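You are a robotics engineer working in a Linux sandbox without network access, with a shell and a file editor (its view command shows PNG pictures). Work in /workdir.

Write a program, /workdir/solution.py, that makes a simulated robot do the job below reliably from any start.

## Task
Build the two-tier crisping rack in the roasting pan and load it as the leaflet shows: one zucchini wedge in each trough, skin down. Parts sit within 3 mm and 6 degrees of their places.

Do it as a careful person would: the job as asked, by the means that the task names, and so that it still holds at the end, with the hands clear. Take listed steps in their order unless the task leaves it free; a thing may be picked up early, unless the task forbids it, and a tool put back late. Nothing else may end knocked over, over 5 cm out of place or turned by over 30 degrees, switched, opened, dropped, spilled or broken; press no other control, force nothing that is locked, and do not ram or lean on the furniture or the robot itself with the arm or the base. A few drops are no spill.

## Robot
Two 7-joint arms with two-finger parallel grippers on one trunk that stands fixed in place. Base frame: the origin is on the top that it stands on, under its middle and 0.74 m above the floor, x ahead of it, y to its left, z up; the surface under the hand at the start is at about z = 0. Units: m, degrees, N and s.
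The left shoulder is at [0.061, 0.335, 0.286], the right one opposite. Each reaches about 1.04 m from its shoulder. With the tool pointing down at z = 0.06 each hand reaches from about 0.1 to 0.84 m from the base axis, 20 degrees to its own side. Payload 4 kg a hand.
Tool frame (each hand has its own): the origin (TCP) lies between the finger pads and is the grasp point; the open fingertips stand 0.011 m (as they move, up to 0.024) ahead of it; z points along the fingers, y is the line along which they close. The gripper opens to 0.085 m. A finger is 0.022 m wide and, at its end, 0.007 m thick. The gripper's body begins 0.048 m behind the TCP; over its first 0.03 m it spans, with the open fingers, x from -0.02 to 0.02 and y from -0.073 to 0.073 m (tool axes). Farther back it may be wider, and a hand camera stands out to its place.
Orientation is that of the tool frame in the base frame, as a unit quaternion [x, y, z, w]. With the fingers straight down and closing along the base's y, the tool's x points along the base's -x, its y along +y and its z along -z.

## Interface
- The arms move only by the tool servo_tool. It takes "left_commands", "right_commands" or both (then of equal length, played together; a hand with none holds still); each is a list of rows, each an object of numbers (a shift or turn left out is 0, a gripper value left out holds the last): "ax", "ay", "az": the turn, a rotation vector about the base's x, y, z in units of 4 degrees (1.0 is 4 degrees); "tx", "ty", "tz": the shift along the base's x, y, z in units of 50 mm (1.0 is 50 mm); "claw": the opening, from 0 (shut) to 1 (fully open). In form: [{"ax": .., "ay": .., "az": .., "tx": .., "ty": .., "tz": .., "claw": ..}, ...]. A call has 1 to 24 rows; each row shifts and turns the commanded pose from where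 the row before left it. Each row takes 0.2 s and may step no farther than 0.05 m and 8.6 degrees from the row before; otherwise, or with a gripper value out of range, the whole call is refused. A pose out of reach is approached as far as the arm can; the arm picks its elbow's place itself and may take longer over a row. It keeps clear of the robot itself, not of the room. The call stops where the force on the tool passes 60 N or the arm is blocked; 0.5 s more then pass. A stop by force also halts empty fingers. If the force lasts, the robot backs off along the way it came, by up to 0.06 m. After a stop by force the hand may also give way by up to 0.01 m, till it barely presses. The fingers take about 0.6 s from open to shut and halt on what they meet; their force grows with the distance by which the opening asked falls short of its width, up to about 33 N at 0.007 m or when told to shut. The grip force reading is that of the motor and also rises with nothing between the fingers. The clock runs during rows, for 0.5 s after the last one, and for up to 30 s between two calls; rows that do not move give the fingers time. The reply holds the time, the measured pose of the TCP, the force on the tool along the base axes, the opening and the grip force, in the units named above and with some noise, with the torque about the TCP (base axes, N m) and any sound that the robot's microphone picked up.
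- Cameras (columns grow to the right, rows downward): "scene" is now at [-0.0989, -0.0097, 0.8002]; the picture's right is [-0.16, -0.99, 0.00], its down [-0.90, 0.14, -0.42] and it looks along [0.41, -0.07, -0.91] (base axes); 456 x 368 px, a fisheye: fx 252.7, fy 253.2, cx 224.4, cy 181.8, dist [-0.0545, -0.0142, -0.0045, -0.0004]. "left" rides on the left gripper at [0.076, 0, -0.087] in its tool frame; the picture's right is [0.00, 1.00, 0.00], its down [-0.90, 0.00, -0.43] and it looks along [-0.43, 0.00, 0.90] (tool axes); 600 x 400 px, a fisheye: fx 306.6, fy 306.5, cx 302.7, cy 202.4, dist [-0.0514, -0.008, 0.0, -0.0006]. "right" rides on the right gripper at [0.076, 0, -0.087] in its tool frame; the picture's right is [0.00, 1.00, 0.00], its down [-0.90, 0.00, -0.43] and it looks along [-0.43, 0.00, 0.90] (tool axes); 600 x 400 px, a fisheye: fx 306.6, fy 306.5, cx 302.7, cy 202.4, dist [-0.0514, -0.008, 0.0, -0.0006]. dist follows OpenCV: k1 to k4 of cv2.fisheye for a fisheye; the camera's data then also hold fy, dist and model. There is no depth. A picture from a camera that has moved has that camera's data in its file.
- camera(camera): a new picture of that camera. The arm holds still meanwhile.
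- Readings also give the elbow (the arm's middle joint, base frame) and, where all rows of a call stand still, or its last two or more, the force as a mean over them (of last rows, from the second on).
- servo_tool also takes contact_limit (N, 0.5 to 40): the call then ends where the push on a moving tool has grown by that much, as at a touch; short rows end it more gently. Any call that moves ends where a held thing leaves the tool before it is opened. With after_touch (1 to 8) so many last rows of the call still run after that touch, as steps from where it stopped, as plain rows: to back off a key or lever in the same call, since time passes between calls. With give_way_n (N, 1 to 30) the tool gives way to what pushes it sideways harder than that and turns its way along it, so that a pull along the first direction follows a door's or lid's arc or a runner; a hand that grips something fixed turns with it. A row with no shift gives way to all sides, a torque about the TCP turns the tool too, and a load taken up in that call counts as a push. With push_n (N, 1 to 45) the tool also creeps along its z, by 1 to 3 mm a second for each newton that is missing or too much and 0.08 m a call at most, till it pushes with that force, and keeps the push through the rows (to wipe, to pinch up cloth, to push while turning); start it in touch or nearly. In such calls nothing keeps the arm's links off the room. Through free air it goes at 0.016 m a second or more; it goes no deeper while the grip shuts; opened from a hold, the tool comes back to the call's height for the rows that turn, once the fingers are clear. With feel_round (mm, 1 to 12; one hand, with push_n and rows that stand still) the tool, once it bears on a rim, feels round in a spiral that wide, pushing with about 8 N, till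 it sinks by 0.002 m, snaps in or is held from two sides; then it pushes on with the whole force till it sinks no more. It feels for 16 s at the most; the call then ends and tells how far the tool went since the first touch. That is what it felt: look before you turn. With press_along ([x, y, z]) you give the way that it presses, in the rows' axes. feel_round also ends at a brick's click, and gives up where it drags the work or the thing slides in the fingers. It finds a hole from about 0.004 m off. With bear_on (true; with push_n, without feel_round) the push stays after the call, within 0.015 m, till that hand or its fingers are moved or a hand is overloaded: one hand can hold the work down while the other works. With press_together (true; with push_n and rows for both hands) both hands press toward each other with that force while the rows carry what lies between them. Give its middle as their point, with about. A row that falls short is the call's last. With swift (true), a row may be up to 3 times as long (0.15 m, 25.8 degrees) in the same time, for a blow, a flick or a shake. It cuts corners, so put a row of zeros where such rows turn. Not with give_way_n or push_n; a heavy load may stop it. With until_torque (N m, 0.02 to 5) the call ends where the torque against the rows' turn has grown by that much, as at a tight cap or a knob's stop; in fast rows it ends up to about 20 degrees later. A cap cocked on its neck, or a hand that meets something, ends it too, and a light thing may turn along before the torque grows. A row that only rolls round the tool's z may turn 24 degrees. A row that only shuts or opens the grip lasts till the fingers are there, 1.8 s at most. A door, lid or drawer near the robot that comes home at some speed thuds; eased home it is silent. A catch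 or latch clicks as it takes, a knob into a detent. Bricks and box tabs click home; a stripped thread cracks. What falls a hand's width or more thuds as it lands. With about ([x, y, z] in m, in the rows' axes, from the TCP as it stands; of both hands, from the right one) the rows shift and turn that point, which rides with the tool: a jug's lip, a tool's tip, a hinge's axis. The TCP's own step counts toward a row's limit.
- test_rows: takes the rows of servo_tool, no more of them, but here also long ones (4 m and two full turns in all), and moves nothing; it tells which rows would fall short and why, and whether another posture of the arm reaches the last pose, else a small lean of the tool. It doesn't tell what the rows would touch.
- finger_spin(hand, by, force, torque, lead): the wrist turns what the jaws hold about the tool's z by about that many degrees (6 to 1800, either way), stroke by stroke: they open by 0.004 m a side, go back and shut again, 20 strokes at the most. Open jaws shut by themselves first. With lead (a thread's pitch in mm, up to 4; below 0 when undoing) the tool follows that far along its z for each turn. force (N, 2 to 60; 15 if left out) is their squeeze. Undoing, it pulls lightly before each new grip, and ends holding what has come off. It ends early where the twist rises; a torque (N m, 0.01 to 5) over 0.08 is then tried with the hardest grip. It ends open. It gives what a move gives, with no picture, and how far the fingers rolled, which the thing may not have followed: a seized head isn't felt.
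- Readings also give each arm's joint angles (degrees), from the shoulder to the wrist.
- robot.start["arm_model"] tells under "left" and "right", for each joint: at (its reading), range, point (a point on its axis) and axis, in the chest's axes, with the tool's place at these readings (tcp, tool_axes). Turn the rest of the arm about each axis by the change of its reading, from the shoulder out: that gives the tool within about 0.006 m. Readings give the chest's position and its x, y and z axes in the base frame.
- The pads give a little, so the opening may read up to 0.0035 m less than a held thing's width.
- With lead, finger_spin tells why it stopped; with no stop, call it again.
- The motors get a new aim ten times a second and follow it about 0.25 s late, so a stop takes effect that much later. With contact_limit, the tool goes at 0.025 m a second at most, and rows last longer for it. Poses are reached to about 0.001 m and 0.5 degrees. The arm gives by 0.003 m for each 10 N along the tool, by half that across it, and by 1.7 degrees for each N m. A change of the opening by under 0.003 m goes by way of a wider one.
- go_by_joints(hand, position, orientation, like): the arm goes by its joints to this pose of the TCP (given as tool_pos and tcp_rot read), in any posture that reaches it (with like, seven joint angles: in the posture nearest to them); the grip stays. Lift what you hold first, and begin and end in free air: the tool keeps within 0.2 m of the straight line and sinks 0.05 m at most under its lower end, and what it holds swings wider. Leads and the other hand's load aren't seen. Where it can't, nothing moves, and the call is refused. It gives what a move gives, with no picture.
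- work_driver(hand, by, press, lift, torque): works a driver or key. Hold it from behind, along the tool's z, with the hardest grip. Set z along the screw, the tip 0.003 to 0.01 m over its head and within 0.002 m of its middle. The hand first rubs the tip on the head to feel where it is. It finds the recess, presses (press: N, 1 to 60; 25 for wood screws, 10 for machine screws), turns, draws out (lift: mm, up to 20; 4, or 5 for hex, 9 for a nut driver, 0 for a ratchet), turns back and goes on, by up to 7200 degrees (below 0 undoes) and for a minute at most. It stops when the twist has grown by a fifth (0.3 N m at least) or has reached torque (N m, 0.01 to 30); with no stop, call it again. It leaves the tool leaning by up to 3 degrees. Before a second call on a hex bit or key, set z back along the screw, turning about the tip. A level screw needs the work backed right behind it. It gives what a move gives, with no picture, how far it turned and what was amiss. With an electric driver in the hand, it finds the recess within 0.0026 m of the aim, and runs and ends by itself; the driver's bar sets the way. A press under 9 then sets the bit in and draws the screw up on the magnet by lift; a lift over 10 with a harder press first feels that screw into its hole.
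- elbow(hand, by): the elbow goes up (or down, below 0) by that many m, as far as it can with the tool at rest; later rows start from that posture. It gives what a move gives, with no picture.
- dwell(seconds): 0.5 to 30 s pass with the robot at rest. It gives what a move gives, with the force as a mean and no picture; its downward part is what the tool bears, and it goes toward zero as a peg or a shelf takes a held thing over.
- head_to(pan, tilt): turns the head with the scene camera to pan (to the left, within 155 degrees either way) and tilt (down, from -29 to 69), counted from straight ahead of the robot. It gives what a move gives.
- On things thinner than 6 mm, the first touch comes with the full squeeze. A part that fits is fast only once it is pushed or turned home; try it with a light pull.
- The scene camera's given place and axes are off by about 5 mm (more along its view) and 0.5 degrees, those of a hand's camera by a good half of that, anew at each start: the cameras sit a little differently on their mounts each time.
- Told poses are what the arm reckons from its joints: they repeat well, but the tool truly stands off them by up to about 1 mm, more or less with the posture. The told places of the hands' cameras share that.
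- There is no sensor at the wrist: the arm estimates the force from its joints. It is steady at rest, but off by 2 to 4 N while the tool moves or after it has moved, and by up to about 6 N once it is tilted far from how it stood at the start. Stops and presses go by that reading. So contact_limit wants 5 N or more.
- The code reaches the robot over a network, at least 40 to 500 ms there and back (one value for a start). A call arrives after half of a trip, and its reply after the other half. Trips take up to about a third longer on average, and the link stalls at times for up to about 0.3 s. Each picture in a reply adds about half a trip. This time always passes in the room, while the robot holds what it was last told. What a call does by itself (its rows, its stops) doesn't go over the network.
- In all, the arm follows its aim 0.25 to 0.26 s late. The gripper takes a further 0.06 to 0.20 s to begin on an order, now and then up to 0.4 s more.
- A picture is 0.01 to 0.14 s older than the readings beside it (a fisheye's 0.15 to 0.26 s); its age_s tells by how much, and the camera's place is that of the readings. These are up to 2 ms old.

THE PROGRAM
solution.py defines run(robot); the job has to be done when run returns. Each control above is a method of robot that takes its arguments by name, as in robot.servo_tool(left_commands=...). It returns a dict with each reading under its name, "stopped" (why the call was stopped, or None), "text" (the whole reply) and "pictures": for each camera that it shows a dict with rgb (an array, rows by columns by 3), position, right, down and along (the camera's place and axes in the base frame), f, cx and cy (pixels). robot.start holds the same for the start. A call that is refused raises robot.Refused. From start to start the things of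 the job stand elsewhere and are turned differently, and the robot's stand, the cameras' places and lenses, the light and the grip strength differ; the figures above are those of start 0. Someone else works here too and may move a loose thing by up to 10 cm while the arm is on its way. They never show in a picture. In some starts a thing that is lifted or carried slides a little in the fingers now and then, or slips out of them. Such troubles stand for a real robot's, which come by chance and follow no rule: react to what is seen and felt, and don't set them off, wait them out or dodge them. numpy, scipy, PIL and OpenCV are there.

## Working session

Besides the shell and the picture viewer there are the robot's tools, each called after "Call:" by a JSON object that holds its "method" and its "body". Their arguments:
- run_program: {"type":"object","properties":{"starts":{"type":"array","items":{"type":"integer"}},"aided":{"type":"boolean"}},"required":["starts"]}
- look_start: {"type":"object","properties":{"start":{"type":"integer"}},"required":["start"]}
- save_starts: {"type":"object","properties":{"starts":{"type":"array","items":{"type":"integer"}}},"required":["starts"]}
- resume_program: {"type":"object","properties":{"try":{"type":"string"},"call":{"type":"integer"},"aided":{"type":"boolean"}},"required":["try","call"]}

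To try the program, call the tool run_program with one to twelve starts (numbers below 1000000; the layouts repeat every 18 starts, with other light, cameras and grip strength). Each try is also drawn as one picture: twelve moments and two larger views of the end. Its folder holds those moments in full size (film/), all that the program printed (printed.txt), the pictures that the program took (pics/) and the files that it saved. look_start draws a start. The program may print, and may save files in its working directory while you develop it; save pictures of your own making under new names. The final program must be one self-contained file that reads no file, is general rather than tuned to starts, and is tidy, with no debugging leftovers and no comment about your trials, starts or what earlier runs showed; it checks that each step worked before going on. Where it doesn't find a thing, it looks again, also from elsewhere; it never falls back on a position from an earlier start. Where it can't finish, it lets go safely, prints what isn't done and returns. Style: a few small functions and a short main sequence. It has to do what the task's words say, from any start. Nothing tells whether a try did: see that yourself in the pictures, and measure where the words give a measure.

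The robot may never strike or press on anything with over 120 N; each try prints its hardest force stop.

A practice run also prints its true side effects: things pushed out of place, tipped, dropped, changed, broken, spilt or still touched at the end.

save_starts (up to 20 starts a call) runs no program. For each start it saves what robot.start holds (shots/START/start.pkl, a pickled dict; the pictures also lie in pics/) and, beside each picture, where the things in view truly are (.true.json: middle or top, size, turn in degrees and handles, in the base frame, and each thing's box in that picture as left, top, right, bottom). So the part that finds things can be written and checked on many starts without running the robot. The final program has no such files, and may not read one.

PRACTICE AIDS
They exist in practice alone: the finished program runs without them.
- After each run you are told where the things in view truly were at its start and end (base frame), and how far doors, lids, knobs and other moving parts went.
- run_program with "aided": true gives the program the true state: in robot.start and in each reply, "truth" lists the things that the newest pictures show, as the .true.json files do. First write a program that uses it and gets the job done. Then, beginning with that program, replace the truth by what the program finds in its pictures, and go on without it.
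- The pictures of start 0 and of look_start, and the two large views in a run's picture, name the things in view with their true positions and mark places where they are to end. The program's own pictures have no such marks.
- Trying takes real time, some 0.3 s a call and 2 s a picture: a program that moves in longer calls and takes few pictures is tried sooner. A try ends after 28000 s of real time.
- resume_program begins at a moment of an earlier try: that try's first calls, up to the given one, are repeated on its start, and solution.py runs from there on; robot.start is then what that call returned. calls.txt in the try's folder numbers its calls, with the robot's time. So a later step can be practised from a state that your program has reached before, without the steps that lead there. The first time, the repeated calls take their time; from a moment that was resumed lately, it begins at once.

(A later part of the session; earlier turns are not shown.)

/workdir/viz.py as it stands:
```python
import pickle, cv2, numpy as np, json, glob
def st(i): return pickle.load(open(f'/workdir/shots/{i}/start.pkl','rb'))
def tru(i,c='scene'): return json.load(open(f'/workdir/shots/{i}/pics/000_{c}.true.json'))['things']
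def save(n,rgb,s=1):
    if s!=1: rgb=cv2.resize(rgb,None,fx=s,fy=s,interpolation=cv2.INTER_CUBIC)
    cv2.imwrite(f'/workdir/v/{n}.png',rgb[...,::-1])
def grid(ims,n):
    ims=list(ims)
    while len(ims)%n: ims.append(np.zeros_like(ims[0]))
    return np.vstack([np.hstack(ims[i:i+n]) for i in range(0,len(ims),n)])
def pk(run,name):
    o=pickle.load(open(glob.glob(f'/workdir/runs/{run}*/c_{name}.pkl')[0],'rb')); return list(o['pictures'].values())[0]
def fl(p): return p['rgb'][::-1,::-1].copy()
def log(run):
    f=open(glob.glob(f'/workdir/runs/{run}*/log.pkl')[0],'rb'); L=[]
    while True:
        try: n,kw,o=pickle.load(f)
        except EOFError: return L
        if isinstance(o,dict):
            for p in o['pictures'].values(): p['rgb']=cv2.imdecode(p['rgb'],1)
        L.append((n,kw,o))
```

```bash
cd /workdir && cat dbg_tail.py; cat dev.py; cat runs/041_start10/notes.txt | head -150
```

```text
# ======== development only
import pickle as _pk, time as _tm, traceback as _tb
_R = None
_N = open('notes.txt', 'w')
def note(*a):
    print('%3d %5.0f' % (_R._n, _R.t), *a, file=_N, flush=True)
class Logged:
    def __init__(s, r):
        s._r = r; s.start = dict(r.start); s.start['pictures'] = {h: r.start.get('pictures', {}).get(h) or r.camera(camera=h)['pictures'][h] for h in SIDE}; s.start.update({k: v for k, v in (r.dwell(seconds=0.5) if 'left_tool_pos' not in r.start else {}).items() if k != 'pictures'}); s.Refused = r.Refused; s._f = open('log.pkl', 'wb'); s._n = 0; s.t = 0; s.truth = []; s._dump('start', {}, r.start)
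    def _dump(s, n, kw, o):
        if isinstance(o, dict):
            s.t = o.get('t', s.t)
            if n == 'camera': s.truth = o.get('truth', [])
            o = dict(o); o['pictures'] = {c: {**p, 'rgb': cv2.imencode('.png', p['rgb'])[1]} for c, p in o.get('pictures', {}).items()}
        _pk.dump((n, kw, o), s._f); s._f.flush()
    def __getattr__(s, n):
        def f(**kw):
            s._n += 1
            try: o = getattr(s._r, n)(**kw)
            except s.Refused as e:
                s._dump(n, kw, str(e)); note('REFUSED', n, str(e)[:90]); raise
            s._dump(n, kw, o); s.latest = o
            if o.get('stopped') and 'contact_limit' not in kw: note('STOP', n, o['stopped'])
            for h in SIDE:
                if h + '_elbow' in o and n in ('servo_tool', 'go_by_joints') and (h + '_commands' in kw or kw.get('hand') == h):
                    T = pose(Rotation.from_quat(o[h + '_tcp_rot']).as_matrix(), o[h + '_tool_pos'])
                    d = np.linalg.norm(arm_at(h, solve_arm(h, T))[1][7, :3] - o[h + '_elbow'])
                    if d > 0.08 and abs(d - s.__dict__.get('_d', 0)) > 0.04: note('elbow off %.2f' % d, h, n, o[h + '_elbow']); s._d = d
            return o
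        return f
_TN = {'tray': ('trough tray', 0.024), 'post': ('rack post', 0), 'wedge': ('zucchini wedge', 0.0145), 'roasting pan': ('roasting pan', 0.012)}
def _vs(thing):
    if thing.model.name not in _TN: return ''
    name, c = _TN[thing.model.name]; p = apply(thing.pose, Z * c)
    ts = [t for t in _R.truth if t['name'] == name]
    if not ts: return ''
    t = min(ts, key=lambda t: np.linalg.norm(p - t['centre']))
    return 'err %s tilt %.0f/%s' % (((p - t['centre']) * 1000).round(1).tolist(), tilt_of(thing.pose), t['tilt'])
def _wrap(owner, name, after):
    g = globals() if owner is None else None
    f = g[name] if g else getattr(owner, name)
    def w(*a, **k):
        r = f(*a, **k); after(r, *a, **k); return r
    if g: g[name] = w
    else: setattr(owner, name, w)
_U = open('fits.pkl', 'wb')
def _update(cell, thing, views, freedom=None, last=1, _f=Cell.update):
    before = thing.pose; r = _f(cell, thing, views, freedom, last)
    d = inv(before) @ thing.pose
    note('  fit', thing.model.name, 'held' if thing.base in cell.arms else '', len(views), '%.2f' % thing.share, 'OK' if r else 'NO', (d[:3, 3] * 1000).round(1).tolist(), rotation_between(np.eye(4), d).round(1).tolist(), _vs(thing))
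    _pk.dump(dict(n=_R._n, name=thing.model.name, before=before, after=thing.pose, share=thing.share, ok=r, held=thing.base in cell.arms, freedom=freedom, views=[(v.n, v.camera, v.gain, v.tool, v.opening) for v in views],
                  things=[(t.model.name, t.pose, bool(t.base)) for t in cell.things]), _U); _U.flush()
    return r
Cell.update = _update
def _snap(arm, _f=Arm.snap):
    p, T, w = _f(arm); p['n'] = _R._n; return p, T, w
Arm.snap = _snap
def _view(r, arm, picture, tool, opening): r.n, r.gain, r.tool, r.opening = picture['n'], arm.gain, tool, opening
_wrap(Arm, 'view', _view)
_wrap(Arm, 'lower', lambda r, arm, T, b: note('  lower gap %.1f' % (r * 1000), 'touch' if arm.stopped else '', 'xy', ((arm.pose - T)[:2, 3] * 1000).round(1).tolist(), _R.latest[arm.hand + '_contact_force']))
_wrap(Arm, 'grip', lambda r, arm, w: w < 0.034 and note('  grip %.3f -> %.4f' % (w, arm.opening), _R.latest[arm.hand + '_grasp_force']))
def _ident(r, cell, views, *a):
    note('found', ' '.join('%s%s%.2f' % (t.model.name[:2], 'L' if tilt_of(t.pose) > 35 else 'S%d_' % (100 * t.in_cloth) * int(t.in_cloth > 0.2), t.share) for t in cell.things))
    _pk.dump(dict(n=_R._n, name='survey', views=[(v.n, v.camera, v.gain, v.tool, v.opening) for v in views], edges=(cell.right_edge, cell.left_edge), things=[(t.model.name, t.pose, bool(t.base)) for t in cell.things]), _U); _U.flush()
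_wrap(Cell, 'identify', _ident)
def _pick(cell, move, _f=pick_up):
    T = move.turned @ move.grasp
    note('PICK', move.part.model.name, move.arm.hand, 'cost %.1f' % move.cost, move.part.pose[:3, 3].round(3).tolist(), 'yaw %.0f lean %.0f off %.0f' % (yaw_of(T), tilt_of(move.grasp), apply(move.grasp, Z * 0.023)[0] * 1000), '->', move.seat.name, move.seat.offset[:2, 3].tolist()); return _f(cell, move)
pick_up = _pick
def _push(cell, s, _f=push):
    note('SHOVE', s.part.model.name, s.arm.hand, 'seated' if s.part.base else 'loose', 'open %.3f' % s.grip.opening, s.part.pose[:3, 3].round(3).tolist(), (s.way[:3, 3] * 1000).round(1).tolist(), round(yaw_of(s.way))); return _f(cell, s)
push = _push
def _draw(cell, d, _f=draw_out):
    note('DRAW', d.arm.hand, 'cost %.1f' % d.cost, d.part.pose[:3, 3].round(3).tolist(), 'yaw %.0f lean %.0f helper %.0f' % (yaw_of(d.part.pose), tilt_of(d.grasp), tilt_of(d.pin))); return _f(cell, d)
ACTIONS[Shove], ACTIONS[Draw] = _push, _draw
def _seated(cell, seat, views, _f=check_seated):
    _f(cell, seat, views)
    note('SEATED' if len(views) == 1 else ' insp', seat.name, 'misfit %.2f' % seat.misfit(), (seat.error()[:3, 3] * 1000).round(1).tolist(), rotation_between(np.eye(4), seat.error()).round(1).tolist())
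check_seated = _seated
def _back(*a, _f=put_back): note('PUTBACK'); return _f(*a)
put_back = _back
def _init(s, m): note('TROUBLE', m); Exception.__init__(s, m)
Trouble.__init__ = _init
def run(robot, _f=run):
    global _R
    _R = Logged(robot)
    _f(_R)
    note('END')
import glob,sys,time,os
_src=''.join(open(f).read() for f in sorted(glob.glob('/workdir/src/[a-z]_*.py')))
open('/tmp/SRC.py','w').write(_src)
exec(compile(_src,'/tmp/SRC.py','exec'))
from viz import *
np.set_printoptions(precision=4,suppress=True,linewidth=170)
def toolof(o,h): return pose(Rotation.from_quat(o[h+'_tcp_rot']).as_matrix(),o[h+'_tool_pos'])
def shots(run):
    out=[]; 
    for i,(n,kw,o) in enumerate(log(run)):
        if not isinstance(o,dict): continue
        if 'left_tool_pos' in o: last=o
        if n=='camera':
            c=kw['camera']; out.append(dict(i=i,cam=c,pic=o['pictures'][c],tool=None if c=='scene' else toolof(last,c),w=last.get(c+'_grip_width',0.085),truth=o.get('truth',[]),t=last['t']))
    return out
def issurvey(s): return s['tool'] is not None and abs(s['tool'][2,3]-0.25)<0.003 and abs(s['tool'][0,3]-0.3)<0.003
def load(run,only=issurvey,verbose=False):
    S=shots(run); V=[]
    for h in SIDE:
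        Sh=[s for s in S if s['cam']==h and issurvey(s)][:8]
        mount,gain,share=calibrate([s['pic'] for s in Sh],inv(Sh[0]['tool'])@camera_pose(Sh[0]['pic']))
        if verbose: print(run,h,len(Sh),(mount[:3,3]*1000).round(1),gain.round(2),round(share,2))
        for s in S:
            if s['cam']==h and only(s):
                v=View(s['pic'],s['tool']@mount,gain); w=min(s['w'],0.0853)
                v.hide(moved(s['tool'],np.r_[finger_balls(w),hand_balls(w)])); v.shot=s; v.tool=s['tool']; v.hand=h; V.append(v)
    V.sort(key=lambda v:v.shot['i'])
    return V,S
RUNS=sorted([os.path.basename(p) for p in glob.glob('/workdir/runs/00[78]_*')],key=lambda r:int(r.split('start')[1])%18)
def draw(v,items,k=2,mask=True,crop=None):
    im=np.clip(v.colour,0,255).astype(np.uint8)
    if mask: im[...,0]=np.where(v.clear>0,im[...,0],np.minimum(255,im[...,0].astype(int)+50))
    im=cv2.resize(im,None,fx=k,fy=k,interpolation=cv2.INTER_CUBIC)
    for m,T in items:
        e=m.edges(apply(inv(T),v.camera[:3,3])); uv=v.project(apply(T,e[:,:3]))
        for p in uv: cv2.circle(im,tuple(np.round(((p+0.5)*k-0.5)*16).astype(int).tolist()),14,(255,0,255),-1,cv2.LINE_AA,4)
    if crop is not None:
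        c=((v.project(np.array(crop[0],float))+0.5)*k).astype(int); r=int(crop[1]*k)
        im=cv2.getRectSubPix(im,(2*r,2*r),(float(c[0]),float(c[1])))
    return im
def truths(S,name):
    d={}
    for s in S:
        if s['tool'] is not None and not issurvey(s): continue
        for t in s['truth']:
            if t['name']==name: d[tuple(t['centre'])]=t
    return list(d.values())
def mosaic(V,area,z,cell=0.001):
    P=plane(area,z,cell); best=np.full(P.shape[:2],-1.0); out=np.zeros(P.shape[:2]+(3,),np.float32)
    for v in V:
        uv=v.project(P); w=unit(v.camera[:3,3]-P)[...,2]*(sample(v.clear,uv)>0.99); m=w>best
        out[m]=sample(v.colour,uv)[m]; best[m]=w[m]
    return np.clip(out,0,255).astype(np.uint8)[::-1,::-1].copy()
def fits(run):
    f=open(glob.glob(f'/workdir/runs/{run}*/fits.pkl')[0],'rb'); L=[]
    while True:
        try: L.append(pickle.load(f))
        except EOFError: return L
_LOG={}
def getlog(run):
    if run not in _LOG: _LOG.clear(); _LOG[run]=log(run)
    return _LOG[run]
def mkview(run,rec):
    n,cam,gain,tool,w=rec; o=getlog(run)[n][2]; hand,p=list(o['pictures'].items())[0]
    a=Arm.__new__(Arm); a.mount,a.gain=inv(tool)@cam,gain; v=a.view(p,tool,w); v.truth=o.get('truth',[]); v.tool=tool; v.hand=hand; v.n=n; v.w=w; return v
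MODELS={m.name:m for m in (PAN,TRAY,POST,WEDGE,PLATTER,LEAFLET,CLOTH)}
def rawlog(run):
    f=open(glob.glob(f'/workdir/runs/{run}*/log.pkl')[0],'rb'); L=[]
    while True:
        try: L.append(pickle.load(f))
        except EOFError: return L
def getlog(run):
    if run not in _LOG: _LOG.clear(); _LOG[run]=rawlog(run)
    return _LOG[run]
def mkview(run,rec):
    n,cam,gain,tool,w=rec; o=getlog(run)[n][2]; hand,p=list(o['pictures'].items())[0]; p={**p,'rgb':cv2.imdecode(p['rgb'],1)}
    a=Arm.__new__(Arm); a.mount,a.gain=inv(tool)@cam,gain; v=a.view(p,tool,w); v.truth=o.get('truth',[]); v.tool=tool; v.hand=hand; v.n=n; v.w=w; return v
def inspections(runs):
    for run in runs:
        F=fits(run)
        for k,f in enumerate(F[:-1]):
            if f['name']=='roasting pan' and len(f['views'])>=2 and F[k+1]['name']=='tray' and F[k+1]['n']==f['n']:
                yield run,f,[mkview(run,r) for r in f['views']],[Thing(MODELS[n],T) for n,T,b in f['things'] if b],F[k+1]['after']
R13=['013_start%d'%s for s in range(8)]
class FA:
    def __init__(s,h): s.hand=h
def blank():
    c=Cell.__new__(Cell); c.arms=[FA(h) for h in SIDE]; c.failed_picks=[]; c.doubts=[]; c.tours=0
    root=Seat(PAN,'pan'); c.pan=root.part=Thing(PAN,np.eye(4)); c.stages=rack_stages(root); c.seats=sum(c.stages,[]); c.things=[]; return c
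def recell(run,n,views=False):
    "the cell as it was known at the last record up to call n"
    F=[f for f in fits(run) if f['n']<=n]; sv=[f for f in F if f['name']=='survey'][-1]; c=blank()
    c.right_edge,c.left_edge=sv['edges']; V=[mkview(run,r) for r in sv['views']]
    area=[(0.03,c.right_edge+0.02),(0.6,c.left_edge-0.02)]
    c.cloth,c.bare=find_cloth(V,area),patches(V,area,'blue',10)
    th=F[-1]['things']; c.pan.local=th[0][1]; c.things=[c.pan]+[Thing(MODELS[n],T) for n,T,b in th[1:] if n!='cloth']+[c.cloth]; c.platter=c.things[1]
    for seat in c.seats:
        for t,(n,T,b) in zip(c.things,th):
            if b and seat.base.part and not seat.part and t.model is seat.model and not t.base and seat.misfit(t)<3.5: seat.take(t,T)
    return (c,V) if views else c
def insp():
    for d in pickle.load(open('/workdir/insp.pkl','rb')):
        V=[]
        for (n,cam,gain,tool,w),(hand,p) in zip(d['recs'],d['pics']):
            a=Arm.__new__(Arm); a.mount,a.gain=inv(tool)@cam,gain; v=a.view({**p,'rgb':cv2.imdecode(p['rgb'],1)},tool,w); v.hand=hand; v.tool=tool; V.append(v)
        d['V']=V; d['T']=[Thing(MODELS[n],T) for n,T in d['things']]; yield d
def layouts():
    for k,d in sorted(pickle.load(open('/workdir/lay.pkl','rb')).items()):
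        c=blank(); c.right_edge,c.left_edge=d['edges']; c.pan.local=d['things'][0][1]; c.bare=d['bare']; c.cloth=Thing(CLOTH._replace(balls=d['cloth']),np.eye(4))
        c.things=[c.pan]+[Thing(MODELS[n],T) for n,T,s in d['things'][1:]]+[c.cloth]; c.platter=c.things[1]
        for t,(n,T,s),r in zip(c.things,d['things'],d['red']): t.red=r
        c.truth=d['truth']; yield k,c
def why(cell, arm, tool, opening, obstacles):
    q = solve_arm(arm.hand, tool)
    fingers, hand = moved(tool, finger_balls(opening)), moved(tool, hand_balls(opening)); links = arm_at(arm.hand, q)[1]; body = np.r_[hand, links]
    return 'q %s marg %.0f/%.0f fing %.1f body %.1f self %.1f low %.1f floor %.1f'%(q.round().astype(int).tolist(),joint_margin(q), joint_margin(solve_arm(arm.hand, shift(z=0.06) @ tool)),1000*clearance(fingers, obstacles, 0.1),1000*clearance(body, obstacles, 0.1),1000*clearance(hand, np.r_[arm_base(arm.hand), links[:7]]),1000*(lowest(hand)-0.02),1000*cell.height(fingers))
def lay(k):
    c=dict(layouts())[k]
    for p in c.loose():
        if p.model is WEDGE:
            m=np.mean(p.red,axis=1); p.in_cloth=m.max()
            if m.argmax()==0: p.local=p.local@pose(rot(Z,180))
    return c
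 54   442 found ro0.00 pl0.52 le0.56 tr0.67 tr0.58 we0.87 we0.85 we0.78 we0.73 we0.69 we0.68 we0.64 weS85_0.56 po0.63 po0.53 po0.53 po0.52 cl0.00
 63   472   fit roasting pan  2 0.68 OK [-0.2, 2.0, 0.0] [0.0, 0.0, -0.3] err [1.4, 0.5, 0.0] tilt 0/0
 63   472   fit tray  2 0.80 OK [0.0, 0.1, -0.2] [0.2, -0.0, 0.0] err [2.0, 1.3, 0.2] tilt 0/0
 63   472  insp lower tray misfit 0.45 [0.5, -0.2, 0.2] [-0.0, 0.1, -0.4]
 63   472   fit wedge  2 0.91 OK [-1.2, 0.3, -0.6] [2.7, -0.3, 0.3] err [1.8, 1.0, 0.3] tilt 3/0
 63   472  insp wedge on the lower tray misfit 0.49 [0.1, 0.2, 0.3] [2.6, 0.6, -1.3]
 63   472   fit wedge  2 0.82 OK [-0.1, 0.8, 0.3] [3.2, 0.1, 0.1] err [1.3, 1.4, -1.1] tilt 1/0
 63   472  insp wedge on the lower tray misfit 0.19 [-0.4, 0.1, -1.1] [0.2, -0.5, -0.5]
 63   472   fit wedge  2 0.85 OK [0.0, -0.7, -0.5] [-4.0, 0.4, 0.6] err [0.9, 1.2, -0.5] tilt 2/0
 63   472  insp wedge on the lower tray misfit 0.30 [-0.4, -0.6, -0.5] [-1.4, -1.0, -0.7]
 63   472   fit wedge  2 0.90 OK [0.8, 0.4, -0.2] [-0.6, 0.3, 0.5] err [2.2, 1.3, 0.3] tilt 2/0
 63   472  insp wedge on the lower tray misfit 0.85 [1.9, 2.3, 0.3] [1.8, -0.5, -0.8]
 63   472 SHOVE wedge left seated open 0.000 [0.306, 0.375, 0.012] [-5.6, 0.0, 0.0] 0
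 68   478   fit wedge  1 0.91 OK [0.1, 0.6, 0.4] [-1.0, -2.4, 0.3] err [1.7, 2.2, 0.7] tilt 3/0
 69   480   grip 0.000 -> 0.0000 23.4
 72   482   fit wedge  2 0.70 OK [-2.5, -1.1, -5.0] [-1.4, 1.7, -0.4] err [-0.2, 1.6, -4.4] tilt 1/0
 75   488   lower gap 0.1  xy [-0.2, 0.6] [-1.0, -1.7, 1.8]
 76   488   grip 0.000 -> 0.0000 23.5
 81   493   grip 0.000 -> 0.0000 23.6
 85   498   fit wedge  1 0.93 OK [4.3, -0.4, 2.5] [0.6, 0.9, 0.2] err [-0.4, 1.1, -2.0] tilt 0/0
 94   510   fit roasting pan  2 0.70 OK [0.2, -0.0, 0.0] [0.0, 0.0, -0.1] err [1.6, 0.4, 0.0] tilt 0/0
 94   510   fit tray  2 0.81 OK [-0.3, -0.1, -0.1] [0.1, -0.1, 0.1] err [1.8, 1.0, 0.1] tilt 0/0
 94   510  insp lower tray misfit 0.29 [0.2, -0.4, 0.1] [0.1, 0.0, -0.2]
 94   510   fit wedge  2 0.83 OK [0.4, -0.4, -0.0] [-0.3, -0.1, 0.0] err [1.3, 1.0, 0.1] tilt 2/0
 94   510  insp wedge on the lower tray misfit 0.41 [0.8, -0.0, 0.1] [2.1, 0.5, -1.1]
 94   510   fit wedge  2 0.82 OK [-0.2, 0.2, 0.2] [0.9, -0.1, -0.0] err [1.4, 1.2, -1.0] tilt 1/0
 94   510  insp wedge on the lower tray misfit 0.19 [-0.2, 0.4, -1.0] [1.0, -0.5, -0.4]
 94   510   fit wedge  2 0.85 OK [0.3, 0.4, -0.0] [1.4, 0.2, 0.1] err [1.1, 1.1, -0.7] tilt 1/0
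 94   510  insp wedge on the lower tray misfit 0.20 [-0.3, -0.4, -0.7] [0.1, -0.9, -0.5]
 94   510   fit wedge  2 0.91 OK [0.9, 0.0, 0.4] [-3.1, 0.0, 0.0] err [0.5, 1.6, -1.5] tilt 3/0
 94   510  insp wedge on the lower tray misfit 0.85 [-1.2, 1.5, -1.5] [-2.9, -0.2, -0.5]
 94   510 SHOVE wedge left seated open 0.023 [0.304, 0.374, 0.01] [0.0, 0.0, 0.0] 0
 99   516   fit wedge  1 0.86 OK [1.2, 0.3, 1.2] [0.9, 0.8, -0.2] err [1.9, 1.8, -0.3] tilt 2/0
100   518   grip 0.023 -> 0.0228 0.0
103   520   fit wedge  2 0.90 OK [-0.2, -0.5, 0.0] [2.4, -1.2, 0.1] err [1.3, 0.7, -0.2] tilt 1/0
106   526   lower gap -0.7  xy [-0.1, 0.6] [0.3, -0.6, 3.9]
107   526   grip 0.023 -> 0.0228 0.2
112   531   grip 0.023 -> 0.0228 0.2
116   535   fit wedge  1 0.92 OK [-0.6, -1.3, 0.0] [1.6, -0.3, -0.2] err [1.6, 1.0, -0.2] tilt 2/0
125   547   fit roasting pan  2 0.68 OK [-0.4, 0.2, 0.0] [0.0, 0.0, 0.2] err [1.2, 0.7, 0.0] tilt 0/0
125   547   fit tray  2 0.83 OK [0.4, 0.0, 0.0] [0.1, -0.0, -0.2] err [1.8, 1.2, 0.2] tilt 0/0
125   547  insp lower tray misfit 0.57 [0.6, -0.3, 0.2] [0.2, -0.0, -0.5]
125   547   fit wedge  2 0.89 OK [-1.2, -0.0, -0.1] [0.2, -0.1, 0.1] err [2.5, 1.3, 0.0] tilt 2/0
125   547  insp wedge on the lower tray misfit 0.43 [-0.7, -0.0, 0.0] [2.3, 0.5, -1.2]
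125   547   fit wedge  2 0.86 OK [-0.1, -0.1, 0.1] [0.6, 0.1, -0.0] err [1.5, 1.7, -0.7] tilt 2/0
125   547  insp wedge on the lower tray misfit 0.31 [-0.8, 0.3, -0.7] [1.4, -0.4, -0.6]
125   547   fit wedge  2 0.84 OK [-0.2, -0.0, -0.1] [-0.4, 0.2, -0.0] err [0.9, 1.4, -1.0] tilt 1/0
125   547  insp wedge on the lower tray misfit 0.20 [-0.3, -0.4, -1.0] [-0.2, -0.7, -0.7]
125   547   fit wedge  2 0.89 OK [-0.2, 0.1, 0.1] [-1.5, 0.3, 0.2] err [1.5, 1.7, 0.1] tilt 1/0
125   547  insp wedge on the lower tray misfit 0.20 [-0.3, 0.2, 0.1] [0.6, -0.7, -0.8]
125   547 SHOVE tray right seated open 0.022 [0.304, 0.285, 0.004] [-0.6, 0.3, 0.0] 0
131   559   fit tray  1 0.87 OK [-1.4, -2.2, -0.5] [-0.1, -0.1, 0.1] err [0.3, -0.9, -0.4] tilt 0/0
132   560   grip 0.022 -> 0.0220 0.0
135   563   fit tray  2 0.87 OK [-0.1, 0.2, -0.2] [-0.1, 0.0, 0.1] err [0.2, -0.7, -0.6] tilt 0/0
138   568   lower gap -1.1  xy [-0.1, -0.3] [0.6, -0.3, 1.8]
139   570   grip 0.000 -> 0.0120 32.5
144   574   grip 0.018 -> 0.0184 0.0
148   579   fit tray  1 0.93 OK [-0.0, 0.8, -0.1] [-0.0, 0.0, 0.1] err [-0.4, -0.5, -0.7] tilt 0/0
158   598   fit roasting pan  2 0.70 OK [0.0, -0.0, 0.0] [0.0, 0.0, -0.1] err [1.2, 0.7, 0.0] tilt 0/0
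158   598   fit tray  2 0.80 OK [1.4, 1.7, 0.5] [0.1, -0.1, 0.0] err [1.1, 1.2, -0.2] tilt 0/0
158   598  insp lower tray misfit 0.39 [-0.1, 0.5, -0.2] [0.0, -0.1, 0.3]
158   598   fit wedge  2 0.85 OK [0.7, -0.3, 0.1] [-1.4, -0.1, 0.1] err [1.5, 1.1, -0.1] tilt 1/0
158   598  insp wedge on the lower tray misfit 0.50 [0.3, -1.2, -0.1] [1.0, 0.4, -0.4]
158   598   fit wedge  2 0.84 OK [-0.2, 0.1, 0.0] [0.4, -0.1, -0.1] err [1.5, 0.7, -1.2] tilt 2/0
158   598  insp wedge on the lower tray misfit 0.34 [0.2, -0.5, -1.2] [2.0, -0.4, 0.1]
158   598   fit wedge  2 0.85 OK [0.2, 0.2, 0.2] [1.8, 0.2, -0.2] err [1.5, 1.0, -0.9] tilt 1/0
158   598  insp wedge on the lower tray misfit 0.25 [0.3, 0.7, -0.9] [1.4, -0.5, -0.1]
158   598   fit wedge  2 0.92 OK [-0.1, 0.1, 0.2] [-2.1, 0.2, -0.2] err [0.7, 1.2, -0.4] tilt 2/0
158   598  insp wedge on the lower tray misfit 0.98 [-2.3, 1.1, -0.4] [-1.7, -0.6, -0.2]
158   598 SHOVE wedge right seated open 0.000 [0.302, 0.374, 0.011] [8.4, 0.0, 0.0] 0
164   609   fit wedge  1 0.92 OK [-1.3, -1.6, -0.5] [1.7, -3.7, -0.3] err [-1.5, -0.8, -0.9] tilt 4/0
165   611   grip 0.000 -> 0.0000 25.1
168   614   fit wedge  2 0.85 OK [-0.6, 0.2, -2.7] [3.6, 2.2, 0.2] err [-1.4, -1.5, -3.6] tilt 4/0
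171   619   lower gap 1.9  xy [-0.1, 0.2] [0.4, -3.8, 5.3]
172   620   grip 0.000 -> 0.0000 24.6
177   625   grip 0.000 -> 0.0000 25.1
181   629   fit wedge  1 0.89 OK [-4.0, 0.4, -0.3] [1.7, 1.1, -0.1] err [-0.7, -0.5, -3.7] tilt 5/0
191   647   fit roasting pan  2 0.71 OK [-0.2, -0.1, 0.0] [0.0, 0.0, -0.0] err [1.1, 0.6, 0.0] tilt 0/0
191   647   fit tray  2 0.78 OK [0.4, 0.1, 0.5] [0.1, -0.1, -0.1] err [1.3, 1.2, 0.2] tilt 0/0
191   647  insp lower tray misfit 0.36 [0.2, 0.6, 0.2] [0.1, -0.1, 0.2]
191   647   fit wedge  2 0.88 OK [-0.1, 0.0, -0.1] [0.2, -0.1, 0.2] err [1.8, 1.2, 0.2] tilt 1/0
191   647  insp wedge on the lower tray misfit 0.52 [-0.2, -1.3, 0.2] [1.1, 0.4, -0.3]
191   647   fit wedge  2 0.83 OK [0.2, -0.2, 0.2] [0.1, 0.0, 0.3] err [1.6, 0.9, -0.6] tilt 2/0
191   647  insp wedge on the lower tray misfit 0.44 [-0.0, -0.8, -0.6] [2.0, -0.3, 0.2]
191   647   fit wedge  2 0.87 OK [-0.0, 0.0, -0.0] [-0.3, 0.0, 0.2] err [1.5, 1.1, -0.6] tilt 1/0
191   647  insp wedge on the lower tray misfit 0.21 [0.4, 0.8, -0.6] [1.2, -0.6, -0.0]
191   647   fit wedge  2 0.89 OK [0.7, 0.2, 0.8] [-12.2, 0.1, 0.2] err [0.4, 2.6, -2.3] tilt 7/0
191   647  insp wedge on the lower tray misfit 1.14 [1.6, 0.4, -2.2] [-6.8, -1.0, -0.0]
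191   647 SHOVE wedge left seated open 0.023 [0.306, 0.373, 0.009] [0.0, 0.0, 0.0] 0
196   653   fit wedge  1 0.84 OK [1.0, 0.5, 1.3] [1.9, 0.6, -0.3] err [1.5, 2.8, -1.0] tilt 5/0
197   654   grip 0.023 -> 0.0236 0.0
200   657   fit wedge  2 0.81 OK [-0.0, -0.6, 0.6] [3.6, -0.2, 0.2] err [1.4, 1.4, -0.3] tilt 1/0
203   662   lower gap -0.8  xy [-0.6, 0.1] [-0.2, 1.4, 3.1]
204   663   grip 0.023 -> 0.0236 0.0
209   667   grip 0.023 -> 0.0236 0.0
213   671   fit wedge  1 0.92 OK [-0.1, 0.3, -0.6] [2.0, 0.3, -0.1] err [1.4, 1.2, -1.0] tilt 1/0
222   682   fit roasting pan  2 0.68 OK [0.1, 0.0, 0.0] [0.0, 0.0, 0.1] err [1.2, 0.6, 0.0] tilt 0/0
222   682   fit tray  2 0.82 OK [-0.1, -0.1, 0.0] [0.0, -0.0, -0.1] err [1.3, 1.1, 0.3] tilt 0/0
222   682  insp lower tray misfit 0.25 [0.1, 0.5, 0.3] [0.2, -0.2, 0.1]
222   682   fit wedge  2 0.84 OK [0.4, 0.2, -0.2] [0.7, -0.1, -0.1] err [1.4, 1.0, -0.0] tilt 2/0
222   682  insp wedge on the lower tray misfit 0.51 [0.5, -1.0, 0.0] [1.8, 0.4, -0.5]
222   682   fit wedge  2 0.84 OK [-0.1, -0.2, 0.1] [-0.6, -0.1, -0.1] err [1.7, 0.9, -0.4] tilt 1/0
222   682  insp wedge on the lower tray misfit 0.43 [-0.1, -0.9, -0.4] [1.4, -0.3, 0.0]
222   682   fit wedge  2 0.84 OK [-0.5, -0.3, -0.1] [-0.9, -0.1, -0.0] err [1.0, 1.0, -0.8] tilt 1/0
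222   682  insp wedge on the lower tray misfit 0.21 [-0.4, 0.4, -0.8] [0.3, -0.7, -0.2]
222   682   fit wedge  2 0.88 OK [0.0, 0.0, 0.2] [-2.2, 0.1, 0.1] err [1.3, 1.7, -0.6] tilt 1/0
222   682  insp wedge on the lower tray misfit 0.88 [2.5, 0.8, -0.6] [-1.5, -0.3, -0.2]
222   682 SHOVE wedge left loose open 0.036 [0.294, 0.749, 0.007] [-120.8, 0.5, 5.8] 0
227   704   fit platter  1 0.64 OK [-5.9, 4.3, 0.0] [0.0, 0.0, -0.4] 
227   704   fit wedge  1 0.82 OK [3.6, 3.4, -0.2] [-1.3, 2.7, -1.0] err [-0.9, 2.3, -2.9] tilt 8/1
231   708   fit wedge  2 0.80 OK [0.2, -0.6, -0.7] [-2.0, -0.4, 1.3] err [-0.8, 2.4, -3.6] tilt 7/1
234   713   lower gap -0.6  xy [-0.5, 0.6] [1.1, 0.4, 1.4]
235   714   grip 0.026 -> 0.0304 11.7
242   734   grip 0.033 -> 0.0332 0.2
246   738   fit wedge  1 0.83 OK [5.7, 0.8, -5.9] [-1.3, -10.7, -0.3] err [-0.1, 4.4, -0.1] tilt 4/8
246   738 DRAW right cost 2.2 [0.288, 0.638, 0.019] yaw 89 lean 52 helper 0
246   738 TROUBLE there is no room to lay the wedge down
312   818   fit roasting pan  7 0.85 OK [0.3, -2.0, 0.0] [0.0, 0.0, -0.1] err [1.4, -1.4, 0.0] tilt 0/0
312   818 found ro0.85 pl0.47 le0.63 tr0.82 we0.84 we0.84 we0.84 we0.88 tr0.59 we0.92 we0.82 we0.78 weS100_0.68 po0.61 po0.54 po0.49 po0.49 cl0.00
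321   849   fit roasting pan  2 0.70 OK [0.1, 2.0, 0.0] [0.0, 0.0, 0.1] err [1.5, 0.6, 0.0] tilt 0/0
321   849   fit tray  2 0.85 OK [0.0, -0.1, 0.1] [0.1, -0.0, 0.0] err [1.6, 1.0, 0.4] tilt 0/0
321   849  insp lower tray misfit 0.25 [0.2, 0.5, 0.4] [0.2, -0.2, 0.1]
321   849   fit wedge  2 0.85 OK [0.2, -0.3, 0.0] [-0.4, -0.2, 0.3] err [1.5, 1.1, 0.1] tilt 1/0
321   849  insp wedge on the lower tray misfit 0.56 [0.6, -1.2, 0.1] [1.4, 0.2, -0.2]
321   849   fit wedge  2 0.88 OK [0.2, 0.1, 0.1] [-0.5, 0.0, 0.1] err [1.9, 0.5, -0.2] tilt 1/0
321   849  insp wedge on the lower tray misfit 0.31 [0.1, -0.7, -0.2] [0.8, -0.3, 0.2]
321   849   fit wedge  2 0.80 OK [0.2, 0.3, 0.1] [0.4, 0.0, 0.0] err [1.5, 1.1, -0.7] tilt 1/0
321   849  insp wedge on the lower tray misfit 0.18 [-0.1, 0.7, -0.7] [0.7, -0.7, -0.1]
321   849   fit wedge  2 0.91 OK [0.5, -0.1, 0.2] [-0.2, 0.1, 0.1] err [2.3, 1.5, -0.2] tilt 2/0
321   849  insp wedge on the lower tray misfit 1.03 [3.0, 0.5, -0.2] [-1.6, -0.3, -0.1]
321   849 SHOVE wedge left seated open 0.000 [0.307, 0.373, 0.011] [-6.7, 0.0, 0.0] 0
326   855   fit platter  1 0.61 OK [2.7, 1.6, 0.0] [0.0, 0.0, -0.4] 
326   855   fit wedge  1 0.93 OK [-0.1, 1.2, -1.0] [0.6, -1.6, -0.0] err [1.7, 2.6, -1.2] tilt 2/0
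327   857   grip 0.000 -> 0.0000 26.6
330   859   fit wedge  2 0.31 NO [0.0, 0.0, 0.0] [-0.0, 0.0, 0.0] err [1.7, 2.6, -1.2] tilt 2/0
330   859 TROUBLE the wedge is not where it was
331   861   grip 0.006 -> 0.0060 0.1
402   944   fit roasting pan  7 0.94 OK [0.1, -1.2, 0.0] [0.0, 0.0, -0.1] err [1.7, -0.6, 0.0] tilt 0/0
402   944 found ro0.94 pl0.44 le0.64 tr0.85 we0.85 we0.88 we0.80 we0.31 tr0.54 we0.85 we0.81 we0.72 weS100_0.59 po0.64 po0.55 po0.53 po0.46 cl0.00
411   976   fit roasting pan  2 0.70 OK [-0.3, 1.1, 0.0] [0.0, 0.0, 0.0] err [1.4, 0.5, 0.0] tilt 0/0
411   976   fit tray  2 0.86 OK [0.1, -0.0, 0.1] [0.0, -0.0, -0.0] err [1.6, 0.8, 0.5] tilt 0/0
411   976  insp lower tray misfit 0.26 [0.3, 0.5, 0.5] [0.3, -0.2, 0.1]
411   976   fit wedge  2 0.86 OK [-0.2, 0.1, -0.1] [0.2, 0.1, -0.2] err [1.7, 0.9, 0.1] tilt 2/0
411   976  insp wedge on the lower tray misfit 0.50 [0.3, -1.0, 0.1] [1.6, 0.3, -0.4]
411   976   fit wedge  2 0.88 OK [0.1, -0.3, 0.0] [-0.3, 0.0, -0.2] err [1.8, 0.6, -0.0] tilt 1/0
411   976  insp wedge on the lower tray misfit 0.37 [0.0, -1.0, -0.0] [0.5, -0.2, -0.0]
411   976   fit wedge  2 0.84 OK [-0.0, -0.1, -0.0] [-0.4, 0.1, -0.0] err [1.4, 0.9, -0.6] tilt 1/0
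411   976  insp wedge on the lower tray misfit 0.16 [-0.0, 0.5, -0.6] [0.3, -0.6, -0.2]
411   976   fit wedge  2 0.91 OK [-0.7, -1.1, 0.3] [-1.1, 0.6, -0.1] err [1.3, 1.6, -0.8] tilt 2/0
411   976  insp wedge on the lower tray misfit 0.77 [2.4, 0.6, -0.7] [-2.1, -1.3, -0.3]
```

```bash
cd /workdir && tail -n +150 runs/041_start10/notes.txt | grep -v "  fit\| insp " | cut -c1-200 | head -170
```

```text
411   976 SHOVE wedge left seated open 0.000 [0.307, 0.373, 0.011] [-6.0, 0.0, 0.0] 0
417   984   grip 0.000 -> 0.0000 26.5
423   992   lower gap 0.6  xy [0.3, -0.2] [-0.8, 0.0, 5.6]
424   993   grip 0.000 -> 0.0000 26.7
429   998   grip 0.000 -> 0.0000 26.7
442  1015 SHOVE tray right seated open 0.022 [0.304, 0.286, 0.005] [1.7, -0.5, 0.0] -1
449  1029   grip 0.022 -> 0.0224 0.0
455  1036   lower gap -0.6  xy [0.0, 0.2] [1.7, -0.6, 1.7]
456  1038   grip 0.000 -> 0.0120 32.4
461  1042   grip 0.018 -> 0.0184 0.1
475  1065 SHOVE tray right seated open 0.022 [0.305, 0.285, 0.004] [-1.3, 0.1, 0.0] 1
482  1079   grip 0.022 -> 0.0224 0.1
488  1086   lower gap -0.7  xy [-0.3, 0.4] [1.9, 0.0, 1.1]
489  1088   grip 0.000 -> 0.0120 32.7
492  1092   grip 0.018 -> 0.0184 0.1
506  1115 SHOVE wedge right seated open 0.000 [0.299, 0.372, 0.008] [9.2, 0.0, 0.0] 0
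513  1128   grip 0.000 -> 0.0000 26.5
519  1136   lower gap 1.5  xy [0.4, -0.4] [1.9, -4.0, 5.8]
520  1136   grip 0.000 -> 0.0000 26.6
525  1142   grip 0.000 -> 0.0000 26.3
539  1164 SHOVE wedge left seated open 0.023 [0.304, 0.372, 0.009] [0.0, 0.0, 0.0] 0
545  1172   grip 0.023 -> 0.0228 0.0
551  1179   lower gap -0.5  xy [-0.3, -0.2] [-1.2, 1.3, 1.1]
552  1180   grip 0.023 -> 0.0228 0.0
557  1184   grip 0.023 -> 0.0228 0.1
570  1200 DRAW right cost 2.5 [0.289, 0.634, 0.017] yaw 89 lean 52 helper 0
583  1223   lower gap -1.8  xy [0.6, -0.0] [2.0, -4.5, 0.6]
584  1224   grip 0.026 -> 0.0304 11.2
594  1257 STOP servo_tool stopped in row 6 (left hand): the held thing left the tool; the commanded pose is now the measured one
597  1266 PUTBACK
599  1271 elbow off 0.13 right servo_tool [0.3238, -0.101, 0.5209]
602  1277   lower gap -3.4  xy [-0.3, 0.1] [1.6, -3.5, 3.3]
603  1278 PICK post right cost 0.1 [0.17, 0.132, 0.036] yaw 90 lean 0 off 0 -> post [-0.048, -0.12]
609  1289   grip 0.028 -> 0.0281 0.1
615  1298   lower gap -1.8  xy [0.6, 0.5] [0.9, 0.0, 0.3]
616  1299   grip 0.000 -> 0.0188 32.7
626  1311   lower gap 0.1 touch xy [0.2, -0.4] [1.0, 0.0, 1.2]
627  1312   grip 0.027 -> 0.0276 0.2
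631  1317 SEATED post misfit 0.78 [-1.8, -1.5, -0.8] [0.1, -0.1, 0.1]
631  1317 PICK post left cost 0.4 [0.094, -0.115, 0.037] yaw -90 lean 0 off 0 -> post [0.048, -0.12]
638  1334   grip 0.028 -> 0.0276 0.0
644  1342   lower gap -1.5  xy [0.6, -0.2] [-1.2, -0.4, 2.2]
645  1343   grip 0.000 -> 0.0188 32.6
655  1359   lower gap 0.9 touch xy [0.4, -0.2] [-1.5, 0.0, 0.8]
656  1360   grip 0.027 -> 0.0276 0.1
660  1364 SEATED post misfit 0.39 [-0.5, -1.1, -0.7] [0.2, -0.2, -0.5]
660  1364 PICK post left cost 1.0 [0.104, -0.18, 0.038] yaw 0 lean 0 off 0 -> post [0.048, 0.12]
666  1378   grip 0.028 -> 0.0284 0.0
672  1386   lower gap -1.5  xy [-0.1, 0.1] [-1.5, -0.1, 2.0]
673  1388   grip 0.000 -> 0.0188 32.9
684  1406   lower gap -0.4 touch xy [-0.2, -0.1] [-1.7, -0.6, 2.0]
685  1407   grip 0.027 -> 0.0276 0.0
689  1412 SEATED post misfit 0.62 [-0.8, 1.7, 1.6] [0.2, -0.2, -0.1]
689  1412 PICK post left cost 1.0 [0.139, -0.176, 0.036] yaw 180 lean 15 off -4 -> post [-0.048, 0.12]
695  1425   grip 0.028 -> 0.0284 0.1
701  1433   lower gap -1.7  xy [0.2, 0.3] [-0.7, -0.6, 0.2]
702  1434   grip 0.000 -> 0.0188 32.3
713  1455   lower gap -8.2 touch xy [0.4, -0.1] [-0.6, 0.3, 2.0]
714  1456   grip 0.027 -> 0.0276 0.0
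718  1460 SEATED post misfit 0.46 [0.5, 1.3, 0.6] [0.0, -0.2, -0.7]
727  1472 PICK tray right cost 0.2 [0.28, -0.05, 0.01] yaw -1 lean 0 off 0 -> upper tray [0.0, 0.0]
734  1484   grip 0.022 -> 0.0216 0.0
740  1492   lower gap -1.5  xy [0.7, 0.5] [1.2, -0.6, 0.0]
741  1493   grip 0.000 -> 0.0120 32.6
751  1509   lower gap -1.1  xy [-0.2, 0.9] [2.5, -1.0, 2.7]
752  1510   grip 0.018 -> 0.0184 0.0
756  1515 SEATED upper tray misfit 1.38 [2.4, 0.1, -0.4] [0.0, -0.2, -0.8]
766  1533 PICK wedge left cost 0.8 [0.421, 0.742, -0.001] yaw 61 lean 0 off 10 -> wedge on the upper tray [0.0, -0.087]
770  1540 TROUBLE the wedge is not where it was
823  1608 found ro1.00 pl0.45 le0.60 tr0.70 we0.83 we0.79 we0.77 we0.88 po0.79 po0.45 po0.86 po0.71 tr0.66 we0.83 we0.75 we0.72 we0.70 cl0.00
832  1628 PICK wedge right cost 0.8 [0.447, 0.284, 0.001] yaw -21 lean 0 off 0 -> wedge on the upper tray [0.0, -0.087]
844  1649   lower gap 0.2  xy [0.4, 0.6] [0.6, -0.8, 2.7]
845  1650   grip 0.026 -> 0.0304 11.4
855  1665   lower gap 0.1  xy [0.2, -0.6] [0.3, -0.6, 1.8]
856  1666   grip 0.033 -> 0.0332 0.0
860  1670 SEATED wedge on the upper tray misfit 0.59 [-1.8, -0.2, -1.2] [-0.6, 0.1, 0.3]
860  1670 PICK wedge left cost 1.1 [0.443, 0.859, -0.0] yaw 35 lean 7 off 0 -> wedge on the upper tray [0.0, 0.087]
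873  1691   lower gap -1.1  xy [0.0, 0.0] [-0.4, -0.8, 3.9]
874  1692   grip 0.026 -> 0.0304 12.7
876  1696 STOP servo_tool stopped in row 5 (left hand): the held thing left the tool; the commanded pose is now the measured one
876  1696 TROUBLE the left hand did not get there: stopped in row 5 (left hand): the held thing left the tool; the commanded pose is now the measured one
877  1697   grip 0.032 -> 0.0316 0.1
942  1775 found ro1.00 pl0.47 le0.66 tr0.70 we0.83 we0.79 we0.77 we0.88 po0.79 po0.45 po0.86 po0.71 tr0.61 we0.92 we0.74 we0.69 cl0.00
951  1796 PICK wedge left cost 1.2 [0.153, 0.586, -0.004] yaw 70 lean 7 off 0 -> wedge on the upper tray [0.0, 0.087]
962  1813   lower gap 0.2 touch xy [-0.2, -0.2] [-0.6, -0.3, 2.7]
963  1814   grip 0.026 -> 0.0304 12.4
965  1820 STOP servo_tool stopped in row 15 (left hand): the held thing left the tool; the commanded pose is now the measured one
965  1820 TROUBLE the left hand did not get there: stopped in row 15 (left hand): the held thing left the tool; the commanded pose is now the measured one
966  1821   grip 0.032 -> 0.0320 0.0
1037  1904 found ro1.00 pl0.52 le0.65 tr0.70 we0.83 we0.79 we0.77 we0.88 po0.79 po0.45 po0.86 po0.71 tr0.66 we0.89 we0.78 cl0.00
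1046  1924 PICK wedge left cost 4.9 [0.152, 0.444, 0.003] yaw 122 lean 21 off 22 -> wedge on the upper tray [0.0, 0.087]
1057  1950   lower gap -1.6  xy [0.7, -0.8] [-1.5, 3.1, 2.7]
1058  1951   grip 0.026 -> 0.0304 12.1
1061  1960 elbow off 0.09 left servo_tool [0.2359, 0.4369, 0.653]
1069  1968   lower gap 0.8  xy [0.7, 0.2] [-0.1, 0.5, 0.7]
1070  1969   grip 0.033 -> 0.0335 0.8
1074  1974 SEATED wedge on the upper tray misfit 1.05 [-1.1, 2.5, 0.1] [-1.5, -0.7, -0.3]
1074  1974 TROUBLE no wedge can be taken
1128  2044 found ro1.00 pl0.47 le0.72 tr0.70 we0.83 we0.79 we0.77 we0.88 po0.79 po0.45 po0.86 po0.71 tr0.55 we0.88 we0.87 cl0.00
1137  2064 SHOVE tray right seated open 0.022 [0.304, 0.288, 0.066] [0.8, -2.0, 0.0] 0
1143  2077   grip 0.022 -> 0.0224 0.1
1149  2084   lower gap -0.2  xy [0.6, 0.2] [1.1, -0.6, -0.2]
1150  2085   grip 0.000 -> 0.0120 32.8
1155  2090   grip 0.018 -> 0.0184 0.0
1169  2112 TROUBLE no wedge can be taken
1234  2191 found ro1.00 pl0.47 le0.63 tr0.70 we0.83 we0.79 we0.77 we0.88 po0.79 po0.45 po0.86 po0.71 tr0.63 we0.89 we0.90 cl0.00
1243  2212 TROUBLE no wedge can be taken
1314  2294 found ro1.00 pl0.51 le0.61 tr0.70 we0.83 we0.79 we0.77 we0.88 po0.79 po0.45 po0.86 po0.71 tr0.65 we0.91 we0.88 cl0.00
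1323  2315 TROUBLE no wedge can be taken
1376  2385 found ro1.00 pl0.45 le0.67 tr0.70 we0.83 we0.79 we0.77 we0.88 po0.79 po0.45 po0.86 po0.71 tr0.66 we0.85 we0.87 cl0.00
1385  2406 TROUBLE no wedge can be taken
1388  2412 END
```

View /workdir/runs/041_start10/film.png

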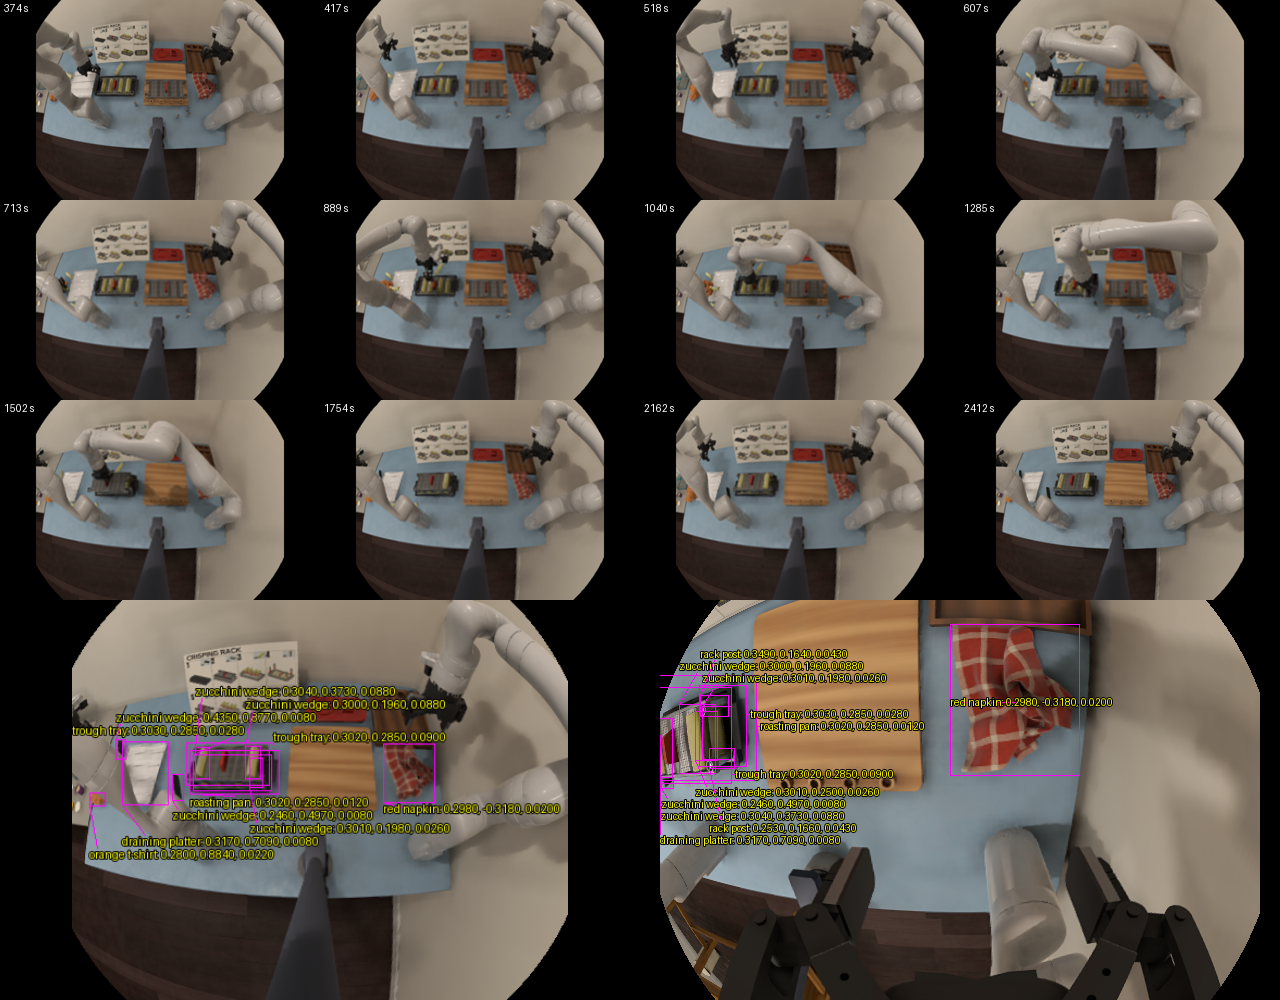

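```bash
cd /workdir && cat t31.py; cat pv.py; python3 t31.py 041 220 1080 2>&1 | grep -i "platter\|shirt" | cut -c1-200 | head -60; sed -n '/570  1200 DRAW/,/603  1278/p' runs/041_start10/notes.txt
```

```text
from dev import *
# changes of the true state, call by call
def changes(run,a,b,names=None):
    L=getlog(run); known=[]
    for i,(n,kw,o) in enumerate(L[:b+1]):
        if not isinstance(o,dict): continue
        h='left' if 'left_commands' in kw or kw.get('hand')=='left' or kw.get('camera')=='left' else 'right'
        now=[(t['name'],tuple(t['centre']),t.get('yaw'),t.get('tilt')) for t in o.get('truth',[]) if 'centre' in t and (names is None or any(x in t['name'] for x in names))]
        new=[t for t in now if not any(k[0]==t[0] and np.linalg.norm(np.subtract(k[1],t[1]))<0.0025 and abs((k[3] or 0)-(t[3] or 0))<3 for k in known)]
        known+=new
        if i>=a and (new or o.get('stopped')): print(i,n[:5],h[0],o.get(h+'_tool_pos',''),o.get(h+'_grip_width',''),(o.get('stopped') or '')[24:60],' '.join('%s%s y%s t%s'%(t[0].split()[-1][:6],list(t[1]),t[2],t[3]) for t in new))
changes(sys.argv[1],int(sys.argv[2]),int(sys.argv[3]),sys.argv[4:] or None)
from dev import *
# pv.py run:call ... pictures with the fitted things drawn
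ims=[]
for a in sys.argv[1:]:
    run,n=a.split(':'); n=int(n); L=getlog(run)
    while L[n][0]!='camera': n-=1
    F=[f for f in fits(run) if f['n']==n and f['name']!='survey']
    if F: v=mkview(run,[r for f in F for r in f['views'] if r[0]==n][0]); im=draw(v,[(MODELS[f['name']],f['after']) for f in F],k=1,mask=False)
    else: im=cv2.imdecode(list(L[n][2]['pictures'].values())[0]['rgb'],1); im=cv2.resize(im,(600,400))
    cv2.putText(im,'%s:%d'%(run[-7:],n),(5,15),0,0.5,(255,255,0),1); ims.append(im)
save('a',grid(ims,2))
570  1200 DRAW right cost 2.5 [0.289, 0.634, 0.017] yaw 89 lean 52 helper 0
576  1212   fit platter  1 0.70 OK [-2.6, 2.4, 0.0] [0.0, 0.0, -0.1] 
576  1212   fit wedge  1 0.84 OK [-1.1, 1.1, 1.0] [-1.0, 0.2, -0.7] err [0.7, -1.2, -1.4] tilt 5/8
580  1217   fit wedge  2 0.73 OK [0.3, -0.0, 1.1] [-0.8, -2.2, 0.1] err [0.6, -1.5, -0.3] tilt 7/8
583  1223   lower gap -1.8  xy [0.6, -0.0] [2.0, -4.5, 0.6]
584  1224   grip 0.026 -> 0.0304 11.2
594  1257 STOP servo_tool stopped in row 6 (left hand): the held thing left the tool; the commanded pose is now the measured one
597  1266 PUTBACK
599  1271 elbow off 0.13 right servo_tool [0.3238, -0.101, 0.5209]
602  1277   lower gap -3.4  xy [-0.3, 0.1] [1.6, -3.5, 3.3]
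603  1278 PICK post right cost 0.1 [0.17, 0.132, 0.036] yaw 90 lean 0 off 0 -> post [-0.048, -0.12]
```

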